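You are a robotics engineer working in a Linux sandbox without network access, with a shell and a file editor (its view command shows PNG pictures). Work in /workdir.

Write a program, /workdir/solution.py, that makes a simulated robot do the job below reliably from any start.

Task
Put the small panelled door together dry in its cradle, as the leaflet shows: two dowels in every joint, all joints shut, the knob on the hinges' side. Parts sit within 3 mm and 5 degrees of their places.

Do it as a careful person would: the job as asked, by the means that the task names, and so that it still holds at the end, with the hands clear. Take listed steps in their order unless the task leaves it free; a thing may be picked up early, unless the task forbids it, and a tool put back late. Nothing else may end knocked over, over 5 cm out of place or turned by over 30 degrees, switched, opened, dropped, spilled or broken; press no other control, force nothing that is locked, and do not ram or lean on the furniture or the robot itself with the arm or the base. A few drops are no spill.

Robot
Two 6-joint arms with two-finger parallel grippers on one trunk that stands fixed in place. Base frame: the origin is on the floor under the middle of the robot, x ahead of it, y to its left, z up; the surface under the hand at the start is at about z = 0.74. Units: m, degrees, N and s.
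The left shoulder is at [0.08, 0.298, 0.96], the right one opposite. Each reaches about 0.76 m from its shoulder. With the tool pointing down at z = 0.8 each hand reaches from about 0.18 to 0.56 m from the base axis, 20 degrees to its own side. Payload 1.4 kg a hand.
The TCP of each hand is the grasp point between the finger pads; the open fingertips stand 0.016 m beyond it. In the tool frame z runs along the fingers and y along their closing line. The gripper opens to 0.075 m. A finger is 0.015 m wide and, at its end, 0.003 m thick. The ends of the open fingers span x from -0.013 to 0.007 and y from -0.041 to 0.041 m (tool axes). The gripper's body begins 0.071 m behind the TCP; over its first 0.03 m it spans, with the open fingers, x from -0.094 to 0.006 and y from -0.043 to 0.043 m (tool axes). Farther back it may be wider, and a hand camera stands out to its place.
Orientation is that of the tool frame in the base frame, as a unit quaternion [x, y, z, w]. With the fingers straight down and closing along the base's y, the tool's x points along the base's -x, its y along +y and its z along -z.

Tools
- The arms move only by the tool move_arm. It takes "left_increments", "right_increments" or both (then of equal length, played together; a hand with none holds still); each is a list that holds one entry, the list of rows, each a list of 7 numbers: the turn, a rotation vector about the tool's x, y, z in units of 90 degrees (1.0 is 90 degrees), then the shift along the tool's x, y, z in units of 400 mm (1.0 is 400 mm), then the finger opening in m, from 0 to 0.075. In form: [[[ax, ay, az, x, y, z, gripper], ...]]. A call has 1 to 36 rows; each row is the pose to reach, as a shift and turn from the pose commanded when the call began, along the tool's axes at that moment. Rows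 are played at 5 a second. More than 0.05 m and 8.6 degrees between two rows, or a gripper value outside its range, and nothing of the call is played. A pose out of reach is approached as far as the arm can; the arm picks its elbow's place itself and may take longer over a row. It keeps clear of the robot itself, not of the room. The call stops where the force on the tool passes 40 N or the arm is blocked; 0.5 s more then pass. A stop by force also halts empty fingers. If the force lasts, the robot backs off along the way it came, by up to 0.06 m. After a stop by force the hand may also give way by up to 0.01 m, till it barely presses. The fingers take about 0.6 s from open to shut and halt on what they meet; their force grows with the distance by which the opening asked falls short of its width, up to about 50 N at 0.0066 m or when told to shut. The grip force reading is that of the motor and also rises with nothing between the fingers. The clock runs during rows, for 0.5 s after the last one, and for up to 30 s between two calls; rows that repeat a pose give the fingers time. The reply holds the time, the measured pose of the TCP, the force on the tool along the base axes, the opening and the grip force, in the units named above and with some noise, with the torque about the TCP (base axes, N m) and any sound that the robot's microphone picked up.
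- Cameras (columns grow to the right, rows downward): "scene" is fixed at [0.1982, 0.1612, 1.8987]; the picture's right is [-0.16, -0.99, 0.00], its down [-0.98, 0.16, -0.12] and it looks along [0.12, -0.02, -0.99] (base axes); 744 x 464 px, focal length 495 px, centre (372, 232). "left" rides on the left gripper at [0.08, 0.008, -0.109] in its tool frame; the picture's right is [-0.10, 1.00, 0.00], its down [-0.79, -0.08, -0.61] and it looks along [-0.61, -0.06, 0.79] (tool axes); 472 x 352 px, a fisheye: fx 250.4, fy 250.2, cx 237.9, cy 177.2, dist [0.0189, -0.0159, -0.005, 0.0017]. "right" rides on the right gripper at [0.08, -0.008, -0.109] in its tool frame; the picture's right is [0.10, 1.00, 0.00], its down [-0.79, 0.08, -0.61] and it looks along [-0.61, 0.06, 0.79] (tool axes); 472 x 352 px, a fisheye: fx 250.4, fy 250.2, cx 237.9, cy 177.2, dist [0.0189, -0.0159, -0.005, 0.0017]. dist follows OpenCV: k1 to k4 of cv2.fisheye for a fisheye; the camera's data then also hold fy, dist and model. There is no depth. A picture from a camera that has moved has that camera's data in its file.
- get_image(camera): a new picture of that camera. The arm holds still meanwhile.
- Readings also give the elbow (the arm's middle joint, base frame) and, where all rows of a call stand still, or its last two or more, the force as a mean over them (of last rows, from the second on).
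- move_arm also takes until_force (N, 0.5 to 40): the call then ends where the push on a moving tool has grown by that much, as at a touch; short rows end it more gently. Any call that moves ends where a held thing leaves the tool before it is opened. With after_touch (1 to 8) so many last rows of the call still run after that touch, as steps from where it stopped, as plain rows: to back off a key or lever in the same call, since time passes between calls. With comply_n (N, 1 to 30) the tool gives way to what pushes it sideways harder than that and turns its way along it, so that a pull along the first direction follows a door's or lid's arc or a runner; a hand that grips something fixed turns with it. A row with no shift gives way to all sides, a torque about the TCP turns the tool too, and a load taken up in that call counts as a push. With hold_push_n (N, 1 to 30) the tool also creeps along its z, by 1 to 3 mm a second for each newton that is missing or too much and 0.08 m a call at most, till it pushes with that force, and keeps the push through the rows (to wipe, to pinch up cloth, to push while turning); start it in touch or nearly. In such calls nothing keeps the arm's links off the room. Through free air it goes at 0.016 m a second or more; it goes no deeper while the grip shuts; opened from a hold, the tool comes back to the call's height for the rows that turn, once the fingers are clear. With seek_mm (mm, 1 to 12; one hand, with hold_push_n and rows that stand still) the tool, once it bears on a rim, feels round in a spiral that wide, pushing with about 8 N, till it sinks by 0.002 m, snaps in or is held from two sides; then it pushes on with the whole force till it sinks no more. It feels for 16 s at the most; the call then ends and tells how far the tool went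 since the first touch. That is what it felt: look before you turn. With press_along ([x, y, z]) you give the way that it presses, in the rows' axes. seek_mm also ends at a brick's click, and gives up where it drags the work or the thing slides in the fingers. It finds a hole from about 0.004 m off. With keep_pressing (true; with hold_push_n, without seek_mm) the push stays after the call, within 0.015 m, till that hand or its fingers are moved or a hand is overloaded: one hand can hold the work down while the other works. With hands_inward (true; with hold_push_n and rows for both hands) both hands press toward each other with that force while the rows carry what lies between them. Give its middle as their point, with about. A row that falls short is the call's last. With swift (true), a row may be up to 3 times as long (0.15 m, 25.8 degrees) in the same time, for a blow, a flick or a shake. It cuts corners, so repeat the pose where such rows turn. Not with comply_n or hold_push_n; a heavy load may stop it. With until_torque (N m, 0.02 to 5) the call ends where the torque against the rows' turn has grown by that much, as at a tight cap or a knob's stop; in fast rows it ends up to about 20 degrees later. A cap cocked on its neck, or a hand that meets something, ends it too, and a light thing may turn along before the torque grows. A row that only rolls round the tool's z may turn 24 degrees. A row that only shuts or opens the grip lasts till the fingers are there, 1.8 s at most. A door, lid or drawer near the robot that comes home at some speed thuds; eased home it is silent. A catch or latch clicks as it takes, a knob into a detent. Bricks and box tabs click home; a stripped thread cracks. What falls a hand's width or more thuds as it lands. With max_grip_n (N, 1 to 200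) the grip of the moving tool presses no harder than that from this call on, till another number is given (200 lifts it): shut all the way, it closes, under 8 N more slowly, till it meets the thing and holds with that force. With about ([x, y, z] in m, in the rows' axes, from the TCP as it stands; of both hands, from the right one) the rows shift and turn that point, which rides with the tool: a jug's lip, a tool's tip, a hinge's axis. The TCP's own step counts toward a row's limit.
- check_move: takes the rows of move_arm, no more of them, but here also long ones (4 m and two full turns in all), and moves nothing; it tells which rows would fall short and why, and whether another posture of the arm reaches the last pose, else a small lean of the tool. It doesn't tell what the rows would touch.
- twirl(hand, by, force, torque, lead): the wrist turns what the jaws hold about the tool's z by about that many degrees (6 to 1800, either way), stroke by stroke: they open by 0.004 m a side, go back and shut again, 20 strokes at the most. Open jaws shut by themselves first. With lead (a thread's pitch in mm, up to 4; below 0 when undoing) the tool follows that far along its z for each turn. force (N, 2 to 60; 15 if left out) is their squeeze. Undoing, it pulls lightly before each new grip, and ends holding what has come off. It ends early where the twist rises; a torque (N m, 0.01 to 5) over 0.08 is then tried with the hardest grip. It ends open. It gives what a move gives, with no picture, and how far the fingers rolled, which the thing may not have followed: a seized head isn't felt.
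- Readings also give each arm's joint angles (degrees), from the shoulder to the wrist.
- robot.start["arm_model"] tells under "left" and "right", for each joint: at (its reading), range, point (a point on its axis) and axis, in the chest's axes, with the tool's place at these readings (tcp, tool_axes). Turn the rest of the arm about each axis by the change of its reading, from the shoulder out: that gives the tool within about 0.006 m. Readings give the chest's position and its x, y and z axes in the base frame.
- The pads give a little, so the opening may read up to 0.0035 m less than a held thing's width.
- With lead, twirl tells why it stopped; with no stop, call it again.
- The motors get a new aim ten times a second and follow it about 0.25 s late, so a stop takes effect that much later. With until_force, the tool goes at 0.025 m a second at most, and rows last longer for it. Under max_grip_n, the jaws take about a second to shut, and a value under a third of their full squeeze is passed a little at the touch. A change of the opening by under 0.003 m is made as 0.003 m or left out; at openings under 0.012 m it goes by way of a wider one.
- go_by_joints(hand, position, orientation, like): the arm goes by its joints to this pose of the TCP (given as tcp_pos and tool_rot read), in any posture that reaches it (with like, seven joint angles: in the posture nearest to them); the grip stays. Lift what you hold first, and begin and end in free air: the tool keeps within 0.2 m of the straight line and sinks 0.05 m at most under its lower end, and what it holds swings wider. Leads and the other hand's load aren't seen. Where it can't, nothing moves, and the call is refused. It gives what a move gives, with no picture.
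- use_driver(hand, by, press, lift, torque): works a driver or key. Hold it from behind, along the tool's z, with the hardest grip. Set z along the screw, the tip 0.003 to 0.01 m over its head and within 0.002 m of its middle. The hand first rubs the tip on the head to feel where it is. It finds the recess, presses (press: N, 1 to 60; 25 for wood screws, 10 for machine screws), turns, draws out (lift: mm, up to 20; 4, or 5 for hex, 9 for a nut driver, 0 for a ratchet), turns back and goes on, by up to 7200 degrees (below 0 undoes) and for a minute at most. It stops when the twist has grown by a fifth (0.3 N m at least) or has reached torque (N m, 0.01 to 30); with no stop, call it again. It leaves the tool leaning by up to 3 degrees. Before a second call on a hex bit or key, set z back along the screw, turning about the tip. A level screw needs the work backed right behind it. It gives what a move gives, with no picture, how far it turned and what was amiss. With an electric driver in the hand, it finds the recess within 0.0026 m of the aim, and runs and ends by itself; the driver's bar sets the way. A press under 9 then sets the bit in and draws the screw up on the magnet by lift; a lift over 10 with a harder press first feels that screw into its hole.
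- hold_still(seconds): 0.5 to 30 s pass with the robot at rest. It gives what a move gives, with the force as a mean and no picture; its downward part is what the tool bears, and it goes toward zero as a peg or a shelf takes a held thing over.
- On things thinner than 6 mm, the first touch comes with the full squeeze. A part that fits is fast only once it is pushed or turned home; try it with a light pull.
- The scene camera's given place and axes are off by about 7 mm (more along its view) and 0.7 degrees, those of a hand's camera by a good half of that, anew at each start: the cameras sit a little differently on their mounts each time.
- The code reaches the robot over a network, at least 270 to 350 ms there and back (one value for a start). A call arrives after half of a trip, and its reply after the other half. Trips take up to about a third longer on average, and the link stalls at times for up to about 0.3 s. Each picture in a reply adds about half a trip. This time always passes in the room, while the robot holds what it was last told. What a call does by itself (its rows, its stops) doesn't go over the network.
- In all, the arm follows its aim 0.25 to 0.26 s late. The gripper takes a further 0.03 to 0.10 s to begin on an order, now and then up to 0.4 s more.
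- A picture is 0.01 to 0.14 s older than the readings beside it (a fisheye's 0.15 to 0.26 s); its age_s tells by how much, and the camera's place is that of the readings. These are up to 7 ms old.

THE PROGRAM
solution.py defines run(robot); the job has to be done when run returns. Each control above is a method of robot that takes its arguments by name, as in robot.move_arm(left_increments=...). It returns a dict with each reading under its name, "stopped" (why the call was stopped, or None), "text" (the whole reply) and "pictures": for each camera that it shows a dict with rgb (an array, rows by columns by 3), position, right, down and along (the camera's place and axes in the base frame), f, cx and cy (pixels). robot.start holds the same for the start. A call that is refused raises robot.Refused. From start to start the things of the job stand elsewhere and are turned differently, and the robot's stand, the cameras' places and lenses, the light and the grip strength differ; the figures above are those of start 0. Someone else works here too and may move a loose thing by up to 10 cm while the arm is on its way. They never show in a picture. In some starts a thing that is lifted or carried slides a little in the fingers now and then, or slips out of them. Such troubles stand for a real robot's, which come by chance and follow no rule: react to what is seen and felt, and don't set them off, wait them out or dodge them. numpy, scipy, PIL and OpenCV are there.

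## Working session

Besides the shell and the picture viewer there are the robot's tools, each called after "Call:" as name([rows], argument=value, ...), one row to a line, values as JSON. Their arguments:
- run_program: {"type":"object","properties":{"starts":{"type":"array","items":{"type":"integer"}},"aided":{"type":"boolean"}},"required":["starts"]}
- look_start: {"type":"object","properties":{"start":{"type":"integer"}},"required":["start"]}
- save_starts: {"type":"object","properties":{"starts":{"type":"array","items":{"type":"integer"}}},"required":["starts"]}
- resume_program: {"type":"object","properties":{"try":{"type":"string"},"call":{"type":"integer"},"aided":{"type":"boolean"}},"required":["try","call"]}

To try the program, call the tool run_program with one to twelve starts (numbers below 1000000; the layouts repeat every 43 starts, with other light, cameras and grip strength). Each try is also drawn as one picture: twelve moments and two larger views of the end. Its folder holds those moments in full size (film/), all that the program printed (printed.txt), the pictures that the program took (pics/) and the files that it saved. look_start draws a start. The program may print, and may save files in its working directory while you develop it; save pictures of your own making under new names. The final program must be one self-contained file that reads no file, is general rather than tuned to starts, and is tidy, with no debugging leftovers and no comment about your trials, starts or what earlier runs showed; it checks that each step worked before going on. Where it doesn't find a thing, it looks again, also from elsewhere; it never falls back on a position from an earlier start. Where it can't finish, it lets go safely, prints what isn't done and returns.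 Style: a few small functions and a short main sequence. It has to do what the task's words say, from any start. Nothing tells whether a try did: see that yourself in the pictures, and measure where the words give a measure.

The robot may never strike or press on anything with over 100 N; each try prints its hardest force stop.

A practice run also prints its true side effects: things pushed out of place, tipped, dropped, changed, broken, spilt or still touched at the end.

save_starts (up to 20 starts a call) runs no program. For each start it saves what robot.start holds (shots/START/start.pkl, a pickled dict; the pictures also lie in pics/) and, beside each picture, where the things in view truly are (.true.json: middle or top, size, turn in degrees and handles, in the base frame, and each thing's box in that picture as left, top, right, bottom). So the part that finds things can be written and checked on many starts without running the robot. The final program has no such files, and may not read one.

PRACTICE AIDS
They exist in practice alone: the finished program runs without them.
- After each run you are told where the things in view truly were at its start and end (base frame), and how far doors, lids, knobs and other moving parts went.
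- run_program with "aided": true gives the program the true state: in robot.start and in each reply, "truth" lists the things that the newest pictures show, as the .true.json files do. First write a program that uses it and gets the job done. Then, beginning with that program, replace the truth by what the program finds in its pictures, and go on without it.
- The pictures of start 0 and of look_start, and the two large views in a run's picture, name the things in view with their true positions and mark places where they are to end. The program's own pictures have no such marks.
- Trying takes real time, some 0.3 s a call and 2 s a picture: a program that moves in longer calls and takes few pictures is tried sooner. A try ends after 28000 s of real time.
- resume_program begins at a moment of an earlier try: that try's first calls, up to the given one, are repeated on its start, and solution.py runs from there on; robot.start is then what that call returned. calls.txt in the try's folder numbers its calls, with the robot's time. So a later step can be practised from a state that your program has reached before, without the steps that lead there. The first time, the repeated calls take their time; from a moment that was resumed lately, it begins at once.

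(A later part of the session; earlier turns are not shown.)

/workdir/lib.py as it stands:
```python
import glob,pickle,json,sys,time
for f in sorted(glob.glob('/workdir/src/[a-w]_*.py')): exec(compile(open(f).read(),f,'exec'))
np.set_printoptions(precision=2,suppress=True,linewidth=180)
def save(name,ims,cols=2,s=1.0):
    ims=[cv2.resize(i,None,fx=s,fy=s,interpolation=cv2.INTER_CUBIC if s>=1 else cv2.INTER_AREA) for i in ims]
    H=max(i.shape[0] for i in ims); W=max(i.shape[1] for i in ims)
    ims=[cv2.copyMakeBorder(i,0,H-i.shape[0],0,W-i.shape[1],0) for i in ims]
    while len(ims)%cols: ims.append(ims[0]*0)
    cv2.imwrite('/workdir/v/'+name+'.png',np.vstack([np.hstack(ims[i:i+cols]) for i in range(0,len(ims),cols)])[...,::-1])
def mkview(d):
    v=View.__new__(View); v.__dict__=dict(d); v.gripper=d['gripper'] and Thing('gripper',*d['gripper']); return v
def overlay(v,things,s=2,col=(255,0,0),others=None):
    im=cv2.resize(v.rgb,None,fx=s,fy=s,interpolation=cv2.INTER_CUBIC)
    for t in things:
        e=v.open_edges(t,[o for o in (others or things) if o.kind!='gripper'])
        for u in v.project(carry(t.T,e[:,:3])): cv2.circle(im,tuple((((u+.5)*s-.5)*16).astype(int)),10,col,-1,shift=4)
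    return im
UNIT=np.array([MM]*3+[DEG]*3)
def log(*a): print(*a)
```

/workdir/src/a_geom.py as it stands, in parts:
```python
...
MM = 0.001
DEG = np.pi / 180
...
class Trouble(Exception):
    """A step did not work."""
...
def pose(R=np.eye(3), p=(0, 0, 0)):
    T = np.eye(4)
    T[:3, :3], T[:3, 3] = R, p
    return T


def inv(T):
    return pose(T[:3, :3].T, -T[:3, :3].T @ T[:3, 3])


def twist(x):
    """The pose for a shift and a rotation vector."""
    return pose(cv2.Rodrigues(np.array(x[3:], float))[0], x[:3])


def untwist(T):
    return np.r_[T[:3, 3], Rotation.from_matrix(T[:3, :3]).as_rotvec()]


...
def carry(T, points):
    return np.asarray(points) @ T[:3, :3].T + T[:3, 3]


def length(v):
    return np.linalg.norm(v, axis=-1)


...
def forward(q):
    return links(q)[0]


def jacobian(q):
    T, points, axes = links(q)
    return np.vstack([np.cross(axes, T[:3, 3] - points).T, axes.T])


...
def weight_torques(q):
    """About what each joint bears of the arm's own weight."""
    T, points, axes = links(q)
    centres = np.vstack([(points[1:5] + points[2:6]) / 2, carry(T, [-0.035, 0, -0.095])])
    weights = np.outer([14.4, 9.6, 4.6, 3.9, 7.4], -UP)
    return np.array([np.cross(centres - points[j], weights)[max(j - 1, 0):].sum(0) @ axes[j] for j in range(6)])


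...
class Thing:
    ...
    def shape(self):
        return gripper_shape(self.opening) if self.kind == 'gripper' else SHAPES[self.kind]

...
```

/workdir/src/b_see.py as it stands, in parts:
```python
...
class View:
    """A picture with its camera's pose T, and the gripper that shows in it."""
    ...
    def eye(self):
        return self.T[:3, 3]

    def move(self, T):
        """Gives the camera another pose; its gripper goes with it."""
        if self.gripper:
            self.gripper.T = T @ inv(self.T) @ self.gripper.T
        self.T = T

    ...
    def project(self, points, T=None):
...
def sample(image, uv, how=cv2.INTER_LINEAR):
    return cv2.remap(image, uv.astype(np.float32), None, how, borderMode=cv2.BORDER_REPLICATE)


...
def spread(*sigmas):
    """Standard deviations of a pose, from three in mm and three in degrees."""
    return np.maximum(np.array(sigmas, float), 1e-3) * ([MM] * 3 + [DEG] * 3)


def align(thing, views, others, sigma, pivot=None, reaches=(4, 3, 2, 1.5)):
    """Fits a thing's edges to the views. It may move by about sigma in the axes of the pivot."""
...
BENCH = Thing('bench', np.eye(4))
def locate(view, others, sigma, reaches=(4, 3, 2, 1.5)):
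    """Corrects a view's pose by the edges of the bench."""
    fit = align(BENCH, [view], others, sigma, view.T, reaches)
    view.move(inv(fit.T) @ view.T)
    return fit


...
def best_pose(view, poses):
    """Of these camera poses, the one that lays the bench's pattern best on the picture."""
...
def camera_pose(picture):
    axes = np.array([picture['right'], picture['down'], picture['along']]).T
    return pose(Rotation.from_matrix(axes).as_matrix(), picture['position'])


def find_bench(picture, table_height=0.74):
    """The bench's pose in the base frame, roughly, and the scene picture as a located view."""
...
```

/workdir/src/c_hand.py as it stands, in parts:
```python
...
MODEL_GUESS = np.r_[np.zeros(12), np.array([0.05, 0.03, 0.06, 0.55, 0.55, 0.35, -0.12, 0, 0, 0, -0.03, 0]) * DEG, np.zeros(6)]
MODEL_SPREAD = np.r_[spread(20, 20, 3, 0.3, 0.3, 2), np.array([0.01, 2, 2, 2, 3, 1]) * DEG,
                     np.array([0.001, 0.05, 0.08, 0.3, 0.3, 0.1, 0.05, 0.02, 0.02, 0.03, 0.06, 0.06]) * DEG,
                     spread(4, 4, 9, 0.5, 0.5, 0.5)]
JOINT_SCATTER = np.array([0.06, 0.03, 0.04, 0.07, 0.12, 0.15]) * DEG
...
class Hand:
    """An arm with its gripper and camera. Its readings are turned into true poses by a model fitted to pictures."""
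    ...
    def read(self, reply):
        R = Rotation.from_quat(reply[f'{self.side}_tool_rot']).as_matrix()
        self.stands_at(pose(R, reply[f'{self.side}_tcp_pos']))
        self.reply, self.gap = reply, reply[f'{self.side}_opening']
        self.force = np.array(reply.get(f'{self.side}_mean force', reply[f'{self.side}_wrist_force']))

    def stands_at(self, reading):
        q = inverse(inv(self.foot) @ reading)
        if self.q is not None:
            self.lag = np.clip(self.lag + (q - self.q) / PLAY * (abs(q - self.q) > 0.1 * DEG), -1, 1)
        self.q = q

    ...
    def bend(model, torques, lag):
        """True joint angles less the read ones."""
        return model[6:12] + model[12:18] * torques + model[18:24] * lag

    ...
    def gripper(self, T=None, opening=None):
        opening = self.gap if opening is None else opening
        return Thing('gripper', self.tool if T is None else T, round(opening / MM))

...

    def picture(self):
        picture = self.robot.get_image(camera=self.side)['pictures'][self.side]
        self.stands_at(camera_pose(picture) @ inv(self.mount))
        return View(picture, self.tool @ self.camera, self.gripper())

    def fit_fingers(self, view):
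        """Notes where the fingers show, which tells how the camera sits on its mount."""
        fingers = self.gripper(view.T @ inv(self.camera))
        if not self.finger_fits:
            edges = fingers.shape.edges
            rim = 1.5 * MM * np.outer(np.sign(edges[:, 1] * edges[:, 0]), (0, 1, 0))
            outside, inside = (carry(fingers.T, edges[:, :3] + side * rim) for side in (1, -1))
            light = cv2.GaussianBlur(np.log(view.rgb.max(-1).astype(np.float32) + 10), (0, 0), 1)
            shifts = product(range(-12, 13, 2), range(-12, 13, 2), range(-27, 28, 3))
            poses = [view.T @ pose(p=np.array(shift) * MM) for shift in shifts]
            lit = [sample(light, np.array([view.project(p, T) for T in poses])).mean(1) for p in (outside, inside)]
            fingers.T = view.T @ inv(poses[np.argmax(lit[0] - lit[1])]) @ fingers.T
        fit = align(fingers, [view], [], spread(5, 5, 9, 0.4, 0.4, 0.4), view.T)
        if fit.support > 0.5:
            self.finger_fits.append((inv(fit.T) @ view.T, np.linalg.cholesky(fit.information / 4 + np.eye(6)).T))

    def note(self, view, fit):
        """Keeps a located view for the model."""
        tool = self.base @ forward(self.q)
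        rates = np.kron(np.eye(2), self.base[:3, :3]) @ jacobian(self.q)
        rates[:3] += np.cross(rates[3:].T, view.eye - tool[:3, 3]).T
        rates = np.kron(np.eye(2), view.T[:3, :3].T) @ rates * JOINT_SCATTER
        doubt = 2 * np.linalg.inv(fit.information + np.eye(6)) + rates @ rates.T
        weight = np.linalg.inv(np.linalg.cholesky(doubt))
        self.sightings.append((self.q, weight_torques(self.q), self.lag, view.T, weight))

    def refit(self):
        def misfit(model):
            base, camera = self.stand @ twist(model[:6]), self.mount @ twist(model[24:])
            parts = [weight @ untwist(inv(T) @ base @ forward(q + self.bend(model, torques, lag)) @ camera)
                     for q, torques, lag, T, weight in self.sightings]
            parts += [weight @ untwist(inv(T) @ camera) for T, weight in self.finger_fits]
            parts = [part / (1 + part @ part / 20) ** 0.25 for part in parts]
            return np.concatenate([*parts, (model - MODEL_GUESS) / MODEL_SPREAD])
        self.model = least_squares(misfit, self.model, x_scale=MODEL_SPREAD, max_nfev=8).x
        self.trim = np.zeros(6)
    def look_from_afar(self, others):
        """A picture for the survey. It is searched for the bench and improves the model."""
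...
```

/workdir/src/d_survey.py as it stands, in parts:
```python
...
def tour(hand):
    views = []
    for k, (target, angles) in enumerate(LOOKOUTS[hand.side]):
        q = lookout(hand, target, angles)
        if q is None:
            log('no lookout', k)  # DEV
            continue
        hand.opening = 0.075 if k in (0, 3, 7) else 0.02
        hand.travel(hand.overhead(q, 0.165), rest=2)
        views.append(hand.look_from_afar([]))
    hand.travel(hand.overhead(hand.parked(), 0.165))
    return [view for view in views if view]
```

```bash
cd /workdir; python3 - <<'E'
s=open('/workdir/src/c_hand.py').read()
a=s.index('    def picture(self)')
s=s[:a]+'''    def picture(self):
        picture = self.robot.get_image(camera=self.side)['pictures'][self.side]
        self.stands_at(camera_pose(picture) @ inv(self.mount))
        view = View(picture, self.tool @ self.camera, self.gripper())
        view.q, view.torques, view.lag = self.q, weight_torques(self.q), self.lag
        return view

    def expect(self, view):
        """Gives a view the pose that the model tells."""
        view.gripper.T = self.base @ forward(view.q + self.bend(self.model, view.torques, view.lag))
        view.T = view.gripper.T @ self.camera

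    def fit_fingers(self, view):
        """Notes where the fingers show, which tells how the camera sits on its mount."""
        self.expect(view)
        fingers = Thing('gripper', view.gripper.T, view.gripper.opening)
        if not self.finger_fits:
            edges = fingers.shape.edges
            rim = 1.5 * MM * np.outer(np.sign(edges[:, 1] * edges[:, 0]), (0, 1, 0))
            outside, inside = (carry(fingers.T, edges[:, :3] + side * rim) for side in (1, -1))
            light = cv2.GaussianBlur(np.log(view.rgb.max(-1).astype(np.float32) + 10), (0, 0), 1)
            shifts = product(range(-12, 13, 2), range(-12, 13, 2), range(-27, 28, 3))
            poses = [view.T @ pose(p=np.array(shift) * MM) for shift in shifts]
            lit = [sample(light, np.array([view.project(p, T) for T in poses])).mean(1) for p in (outside, inside)]
            fingers.T = view.T @ inv(poses[np.argmax(lit[0] - lit[1])]) @ fingers.T
        fit = align(fingers, [view], [], spread(5, 5, 9, 0.4, 0.4, 0.4), view.T)
        if fit.support > 0.65:
            self.finger_fits.append((inv(fit.T) @ view.T, np.linalg.cholesky(fit.information / 4 + np.eye(6)).T))

    def sight(self, view, others, doubt):
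        """Looks for the bench in a view whose pose may be off by so many degrees, and keeps it for the model."""
        self.expect(view)
        if doubt > 1:
            turns = product(*[np.arange(-doubt, doubt + 0.01, 0.7) * DEG] * 3)
            view.move(best_pose(view, [view.T @ twist([0, 0, 0, *turn]) for turn in turns]))
        fit = locate(view, others, spread(*[2.5 * doubt] * 3, *[0.5 * doubt] * 3), (3 + doubt, 2 + doubt, 4, 3, 2, 1.5))
        if fit.support < 0.72 or fit.samples < 100 * doubt ** 0.6:
            return self.expect(view)
        rates = np.kron(np.eye(2), self.base[:3, :3]) @ jacobian(view.q)
        rates[:3] += np.cross(rates[3:].T, view.eye - view.gripper.at).T
        rates = np.kron(np.eye(2), view.T[:3, :3].T) @ rates * JOINT_SCATTER
        scatter = 2 * np.linalg.inv(fit.information + np.eye(6)) + rates @ rates.T
        self.sightings.append((view.q, view.torques, view.lag, view.T, np.linalg.inv(np.linalg.cholesky(scatter))))

    def refit(self):
        def misfit(model):
            base, camera = self.stand @ twist(model[:6]), self.mount @ twist(model[24:])
            parts = [weight @ untwist(inv(T) @ base @ forward(q + self.bend(model, torques, lag)) @ camera)
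                     for q, torques, lag, T, weight in self.sightings]
            parts += [weight @ untwist(inv(T) @ camera) for T, weight in self.finger_fits]
            parts = [part / (1 + part @ part / 20) ** 0.25 for part in parts]
            return np.concatenate([*parts, (model - MODEL_GUESS) / MODEL_SPREAD])
        self.model = least_squares(misfit, self.model, x_scale=MODEL_SPREAD, max_nfev=15).x
        self.trim = np.zeros(6)

    def calibrate(self, views):
        """Fits the model to where the fingers and the bench show in these views."""
        for view in views:
            self.fit_fingers(view)
            if len(self.finger_fits) == 1:
                self.refit()
        for doubt in (8, 3, 1):
            self.refit()
            self.sightings = []
            for view in views:
                self.sight(view, [], doubt)
            log(self.side, doubt, len(self.sightings), len(self.finger_fits))  # DEV
        self.refit()
        if len(self.sightings) < 4 or not self.finger_fits:
            raise Trouble(f'the {self.side} camera does not show the cradle well enough')
'''
open('/workdir/src/c_hand.py','w').write(s)
s=open('/workdir/src/d_survey.py').read()
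s=s.replace("views.append(hand.look_from_afar([]))","views.append(hand.picture())").replace("return [view for view in views if view]","return views")
open('/workdir/src/d_survey.py','w').write(s)
E
cat > t_cal.py <<'E'
from lib import *
def load(run):
    start,calls=pickle.load(open(f'runs/{run}/raw.pkl','rb'))
    class Rb: pass
    rb=Rb(); rb.start=start
    hands={s:Hand(rb,s) for s in ('left','right')}; views={'left':[],'right':[]}
    for name,kw,reply in calls:
        if name=='get_image':
            c=kw['camera']
            if c=='scene':
                bench,scene=find_bench(reply['pictures'][c])
                for h in hands.values(): h.stand=inv(bench)@h.foot
            else:
                rb.get_image=lambda camera: reply
                views[c].append(hands[c].picture())
        else:
            hands[kw.get('hand') or ('left' if 'left_increments' in kw else 'right')].read(reply)
    return hands,views,scene,bench
if __name__=='__main__':
  for run in sys.argv[1:]:
    hands,views,scene,bench=load(run); t=time.time()
    for s,h in hands.items():
        h.calibrate(views[s])
        r=np.array([untwist(inv(T)@h.base@forward(q+h.bend(h.model,tq,lag))@h.camera@inv(h.mount))-0*w[0] for q,tq,lag,T,w in [(q,tq,lag,T@inv(h.mount),w) for q,tq,lag,T,w in h.sightings]])/UNIT
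        chi=[length(w@untwist(inv(T)@h.base@forward(q+h.bend(h.model,tq,lag))@h.camera))**2 for q,tq,lag,T,w in h.sightings]
        print(run,s,'foot',h.model[:6]/UNIT,'rms',np.sqrt((r**2).mean(0)),'chi',np.round(chi),'%.0fs'%(time.time()-t))
    pickle.dump(dict(views=[dict(rgb=v.rgb,T=v.T,focal=v.focal,centre=v.centre,fisheye=v.fisheye,gripper=v.gripper and (v.gripper.T,v.gripper.opening)) for v in [scene]+views['left']+views['right']],
        hands=[{k:v for k,v in h.__dict__.items() if k not in('robot','reply')} for h in hands.values()],bench=bench),open(f'runs/{run}/cal.pkl','wb'))
E
export OMP_NUM_THREADS=1; (python3 t_cal.py 019_start{0,2,3,16,18,21} > /tmp/a.txt &  python3 t_cal.py 019_start{23,31,32,42,26,12} > /tmp/b.txt; wait); cat /tmp/a.txt /tmp/b.txt | awk '/^019/{print s, $0; s=""; next}{s=s" "$3}' | sed 's/  */ /g'
```

```text
 7 7 11 019_start0 left foot [16.32 -5.86 -2.26 -0.39 -1.13 -0.68] rms [0.5 0.36 0.57 0.11 0.09 0.08] chi [ 4. 4. 5. 3. 4. 4. 10. 2. 4. 5. 2.] 8s
 5 9 11 019_start0 right foot [13.39 -2.4 1.19 -0.2 -0.6 -0.06] rms [0.43 0.46 0.32 0.06 0.06 0.03] chi [6. 3. 4. 1. 2. 1. 1. 1. 0. 2. 5.] 15s
 6 8 11 019_start2 left foot [-12.08 18.82 5.76 -0.18 -0.89 -1.01] rms [1. 0.79 0.54 0.17 0.2 0.11] chi [ 2. 1. 2. 2. 10. 18. 54. 12. 10. 41. 11.] 8s
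 8 11 11 019_start2 right foot [-17.61 19.71 -0.93 -0.35 -1.31 0.93] rms [0.48 0.56 0.42 0.1 0.11 0.08] chi [ 6. 10. 3. 2. 5. 3. 1. 2. 5. 4. 2.] 16s
 6 7 8 11 019_start23 left foot [27.19 -4.66 -5.01 -0.12 -0.8 0.08] rms [0.42 0.45 0.66 0.07 0.11 0.1 ] chi [ 3. 1. 1. 3. 10. 5. 6. 7. 4. 6. 1.] 8s
 4 10 11 019_start23 right foot [19.73 -5.62 -3.86 0.42 -0.4 0.01] rms [0.58 0.73 0.31 0.15 0.13 0.11] chi [ 5. 1. 4. 2. 10. 3. 1. 3. 1. 17. 5.] 15s
 6 8 11 019_start31 left foot [10.44 9.6 0.61 0.05 -1.11 -0.06] rms [0.89 0.5 0.64 0.14 0.18 0.11] chi [ 1. 4. 2. 5. 7. 7. 60. 6. 5. 15. 5.] 8s
 6 10 11 019_start31 right foot [-3.63 7.99 0.69 -0.06 -0.61 -0.07] rms [0.47 0.48 0.35 0.07 0.1 0.06] chi [8. 4. 2. 1. 5. 5. 2. 0. 1. 5. 3.] 15sTraceback (most recent call last):
  File "/workdir/t_cal.py", line 23, in <module>
    h.calibrate(views[s])
    ~~~~~~~~~~~^^^^^^^^^^
  File "/workdir/src/c_hand.py", line 180, in calibrate
    self.sight(view, [], doubt)
    ~~~~~~~~~~^^^^^^^^^^^^^^^^^
  File "/workdir/src/c_hand.py", line 149, in sight
    view.move(best_pose(view, [view.T @ twist([0, 0, 0, *turn]) for turn in turns]))
              ~~~~~~~~~^^^^^^^^^^^^^^^^^^^^^^^^^^^^^^^^^^^^^^^^^^^^^^^^^^^^^^^^^^^^
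  File "/workdir/src/b_see.py", line 152, in best_pose
    return poses[np.argmax((sample(wood, uv) * view.shows(uv)) @ signs)]
                            ~~~~~~^^^^^^^^^^
  File "/workdir/src/b_see.py", line 83, in sample
    return cv2.remap(image, uv.astype(np.float32), None, how, borderMode=cv2.BORDER_REPLICATE)
           ~~~~~~~~~^^^^^^^^^^^^^^^^^^^^^^^^^^^^^^^^^^^^^^^^^^^^^^^^^^^^^^^^^^^^^^^^^^^^^^^^^^
cv2.error: OpenCV(4.12.0) /io/opencv/modules/imgproc/src/imgwarp.cpp:1703: error: (-215:Assertion failed) !_map1.empty() in function 'remap'

Traceback (most recent call last):
  File "/workdir/t_cal.py", line 23, in <module>
    h.calibrate(views[s])
    ~~~~~~~~~~~^^^^^^^^^^
  File "/workdir/src/c_hand.py", line 180, in calibrate
    self.sight(view, [], doubt)
    ~~~~~~~~~~^^^^^^^^^^^^^^^^^
  File "/workdir/src/c_hand.py", line 149, in sight
    view.move(best_pose(view, [view.T @ twist([0, 0, 0, *turn]) for turn in turns]))
              ~~~~~~~~~^^^^^^^^^^^^^^^^^^^^^^^^^^^^^^^^^^^^^^^^^^^^^^^^^^^^^^^^^^^^
  File "/workdir/src/b_see.py", line 152, in best_pose
    return poses[np.argmax((sample(wood, uv) * view.shows(uv)) @ signs)]
                            ~~~~~~^^^^^^^^^^
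  File "/workdir/src/b_see.py", line 83, in sample
    return cv2.remap(image, uv.astype(np.float32), None, how, borderMode=cv2.BORDER_REPLICATE)
           ~~~~~~~~~^^^^^^^^^^^^^^^^^^^^^^^^^^^^^^^^^^^^^^^^^^^^^^^^^^^^^^^^^^^^^^^^^^^^^^^^^^
cv2.error: OpenCV(4.12.0) /io/opencv/modules/imgproc/src/imgwarp.cpp:1703: error: (-215:Assertion failed) !_map1.empty() in function 'remap'
```

```bash
cd /workdir; python3 - <<'E'
s=open('/workdir/src/b_see.py').read()
s=s.replace('''    return cv2.remap(image, uv.astype(np.float32), None, how, borderMode=cv2.BORDER_REPLICATE)
''','''    if not uv.size:
        return np.zeros(uv.shape[:-1] + image.shape[2:])
    rows = np.resize(uv.astype(np.float32), (uv.size // 1024 + 1, 512, 2))
    found = cv2.remap(image, rows, None, how, borderMode=cv2.BORDER_REPLICATE)
    return found.reshape(-1, *image.shape[2:])[:uv.size // 2].reshape(uv.shape[:-1] + image.shape[2:])
''')
open('/workdir/src/b_see.py','w').write(s)
E
export OMP_NUM_THREADS=1; (python3 t_cal.py 019_start{3,16,18,21} > /tmp/a.txt &  python3 t_cal.py 019_start{32,42,26,12} > /tmp/b.txt; wait); cat /tmp/a.txt /tmp/b.txt | awk '/^019/{print s, $0; s=""; next}{s=s" "$3}' | sed 's/  */ /g'
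cat > t_z.py <<'E'
from lib import *
for st in (0,23,31):
    S=pickle.load(open(f'runs/019_start{st}/cal.pkl','rb')); V=[mkview(d) for d in S['views']]
    given=camera_pose(pickle.load(open(f'runs/019_start{st}/raw.pkl','rb'))[1][2][2]['pictures']['scene'])
    B=given@inv(V[0].T); print(untwist(B)/UNIT)
    th=[t for t in json.load(open(f'shots/{st}/pics/000_scene.true.json'))['things'] if t['name']=='fluted dowel' and t['centre'][2]==.76]
    off={0:(495,220)}.get(st)
    if off is None:
        best=max(((np.mean([sample(v.warmth,v.project(np.array([np.array(t['centre'])-(x,y,.74) for t in th]))).mean() for v in V[1:]]),x,y) for x in np.arange(-.03,.03,.002)+B[0,3] for y in np.arange(-.03,.03,.002)+B[1,3]))
        off=np.array(best[1:])*1000
    print(off)
    for t in th:
        c=np.array(t['centre'])-(off[0]/1000,off[1]/1000,.74); d=Thing('dowel',pose(p=c))
        f=align(d,V[1:],[BENCH],spread(5,5,5,0,0,0)); print(c*1000,(f.T[:3,3]-c)*1000,round(f.support,2))
E
python3 t_z.py
```

```text
 6 6 9 019_start3 left foot [-19.95 2.31 -2. 0.06 -0.5 0.24] rms [0.54 0.67 0.57 0.11 0.11 0.09] chi [ 3. 2. 5. 1. 13. 3. 8. 11. 0.] 8s
 6 9 11 019_start3 right foot [ 7.15 -1.73 -0.69 -0.08 -0.47 0.57] rms [0.43 0.55 0.25 0.07 0.11 0.06] chi [5. 3. 5. 0. 7. 4. 1. 2. 1. 4. 2.] 16s
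 6 6 11 019_start16 left foot [ 6.76 -14.12 0.7 -0.36 -0.81 -0.77] rms [0.5 0.3 0.55 0.11 0.11 0.07] chi [3. 6. 3. 1. 4. 4. 6. 3. 3. 6. 1.] 8s
 2 9 10 019_start16 right foot [-1.13 -9.32 1.41 -0.02 -0.54 -0.36] rms [0.46 0.54 0.27 0.1 0.06 0.01] chi [6. 5. 4. 3. 1. 2. 1. 1. 2. 3.] 16s
 3 6 6 019_start18 left foot [-14.62 -0.19 -0.19 0.1 -0.18 -0.49] rms [0.94 1.08 0.18 0.1 0.14 0.09] chi [ 4. 4. 1. 4. 6. 31.] 8s
 2 1 1 5 4 8 019_start32 left foot [-12.52 -4.44 -0.37 0.15 -0.91 -0.44] rms [0.53 0.58 0.6 0.17 0.13 0.07] chi [ 5. 2. 3. 27. 10. 3. 13. 1.] 8s
 5 9 11 019_start32 right foot [-9.22 -3.8 -0.11 0.15 -0.82 -0.11] rms [0.47 0.38 0.33 0.07 0.12 0.06] chi [4. 3. 4. 1. 3. 3. 0. 2. 1. 2. 4.] 16s
 7 8 11 019_start42 left foot [ 16.81 -11.62 -1.91 -0.06 -0.62 0.33] rms [0.75 0.49 0.64 0.1 0.18 0.1 ] chi [ 2. 5. 10. 6. 15. 4. 2. 6. 13. 7. 4.] 9s
 8 11 11 019_start42 right foot [ 9.59 -9.54 0.35 0.05 -0.98 -0.22] rms [0.49 0.4 0.38 0.06 0.1 0.07] chi [8. 6. 3. 2. 3. 4. 3. 1. 2. 3. 2.] 17s
 5 7 9 019_start26 left foot [-2.15 -2.37 -0.4 -0.28 -1.01 -0.15] rms [0.42 0.32 0.46 0.11 0.13 0.1 ] chi [3. 3. 3. 4. 4. 4. 2. 6. 1.] 8s
 6 9 10 019_start26 right foot [-12.11 0.53 0.94 -0.18 -0.67 0.4 ] rms [0.52 0.47 0.32 0.1 0.09 0.06] chi [6. 4. 4. 0. 5. 2. 3. 1. 2. 2.] 15s
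 8 8 11 019_start12 left foot [ 1.78 -9.87 -1.57 -0.07 -1.35 -0.38] rms [0.52 0.42 0.53 0.11 0.14 0.08] chi [ 3. 4. 7. 4. 7. 4. 4. 3. 4. 18. 1.] 8s
 6 11 11 019_start12 right foot [ 2.02 -12.81 -2.16 -0.12 -0.78 -0.03] rms [0.5 0.52 0.32 0.06 0.1 0.04] chi [4. 4. 4. 1. 3. 3. 1. 4. 1. 5. 3.] 16s
[506.67 220.29 747.51  -0.05  -0.03  -0.37]
(495, 220)
[-240. -210.   20.] [-0.03 -0.7   1.12] 0.77
[-228.  -96.   20.] [-0.76 -0.24  0.97] 0.79
[-135.  -97.   20.] [-0.46 -0.1   0.82] 0.64
[  93. -402.   20.] [ 0.4  -0.36  0.49] 0.88
[ -37. -265.   20.] [-0.53 -0.1   1.32] 0.71
[-100. -136.   20.] [-0.33  0.54  1.03] 0.85
[-120.  -25.   20.] [-0.02  0.19  1.1 ] 0.74
[-230. -173.   20.] [-0.82 -0.81  0.81] 0.81
[ -75. -216.   20.] [-0.56 -0.38  0.98] 0.83
[-175. -491.   20.] [ 0.2  -0.73  1.17] 0.77
[507.65 108.79 730.13  -0.01  -0.53  -0.57]
[495.65 118.79]
[ 85.35 -44.79  20.  ] [ 0.47 -0.9   0.63] 0.91
[148.35  44.21  20.  ] [ 1.21 -0.47  0.86] 0.89
[134.35 -94.79  20.  ] [ 0.5  -0.99  0.97] 0.86
[180.35  -3.79  20.  ] [ 0.84 -0.97  0.81] 0.89
[-74.65 -73.79  20.  ] [-0.09 -1.54  0.72] 0.86
[75.35 70.21 20.  ] [ 0.49 -0.68  0.85] 0.87
[ -80.65 -441.79   20.  ] [ 0.94 -1.8  -0.41] 0.79
[ -72.65 -162.79   20.  ] [ 0.4  -1.56  1.14] 0.8
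[447.96 129.84 736.09   0.65   0.22   0.15]
[445.96 119.84]
[-103.96  -48.84   20.  ] [ 1.15 -0.12  0.79] 0.76
[-98.96 -86.84  20.  ] [0.95 0.07 0.66] 0.8
[ -86.96 -150.84   20.  ] [ 0.72 -0.5   1.09] 0.76
[-197.96 -408.84   20.  ] [ 0.37 -0.32  0.1 ] 0.7
[ -82.96 -250.84   20.  ] [ 0.38 -0.43  0.92] 0.65
[  15.04 -468.84   20.  ] [ 1.34 -0.42  1.16] 0.82
[ 127.04 -119.84   20.  ] [ 0.75 -0.81  0.45] 0.88
[-117.96 -161.84   20.  ] [ 0.93 -0.07  1.08] 0.73Traceback (most recent call last):
  File "/workdir/t_cal.py", line 23, in <module>
    h.calibrate(views[s])
    ~~~~~~~~~~~^^^^^^^^^^
  File "/workdir/src/c_hand.py", line 184, in calibrate
    raise Trouble(f'the {self.side} camera does not show the cradle well enough')
lib.Trouble: the right camera does not show the cradle well enough
```

```bash
cd /workdir; ls; wc -l src/*.py exp/*.py *.py
```

```text
an1.py
ba1.py
ba2.py
ba3.py
benches.pkl
cr.py
crop.py
dims.py
exp
findcr.py
kin0.py
lib.py
lib0.py
mont.py
old
ortho.py
pics
runs
shots
solution.py
src
start0
t_cal.py
t_cov.py
t_cov2.py
t_fit.py
t_look.py
t_ov.py
t_z.py
v
   308 src/a_geom.py
   179 src/b_see.py
   184 src/c_hand.py
    44 src/d_survey.py
    16 exp/collect.py
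    65 exp/dev.py
    12 exp/e1.py
    20 exp/e2.py
    28 exp/e3.py
    15 exp/e4.py
    22 exp/e5.py
    20 exp/e6.py
    23 exp/e7.py
    19 exp/e8.py
    29 exp/e9.py
    22 an1.py
    57 ba1.py
    50 ba2.py
    61 ba3.py
     9 cr.py
     5 crop.py
    82 dims.py
    29 findcr.py
    28 kin0.py
    19 lib.py
     9 lib0.py
    12 mont.py
    29 ortho.py
   784 solution.py
    28 t_cal.py
    21 t_cov.py
    19 t_cov2.py
    12 t_fit.py
    15 t_look.py
     5 t_ov.py
    14 t_z.py
  2294 total
```

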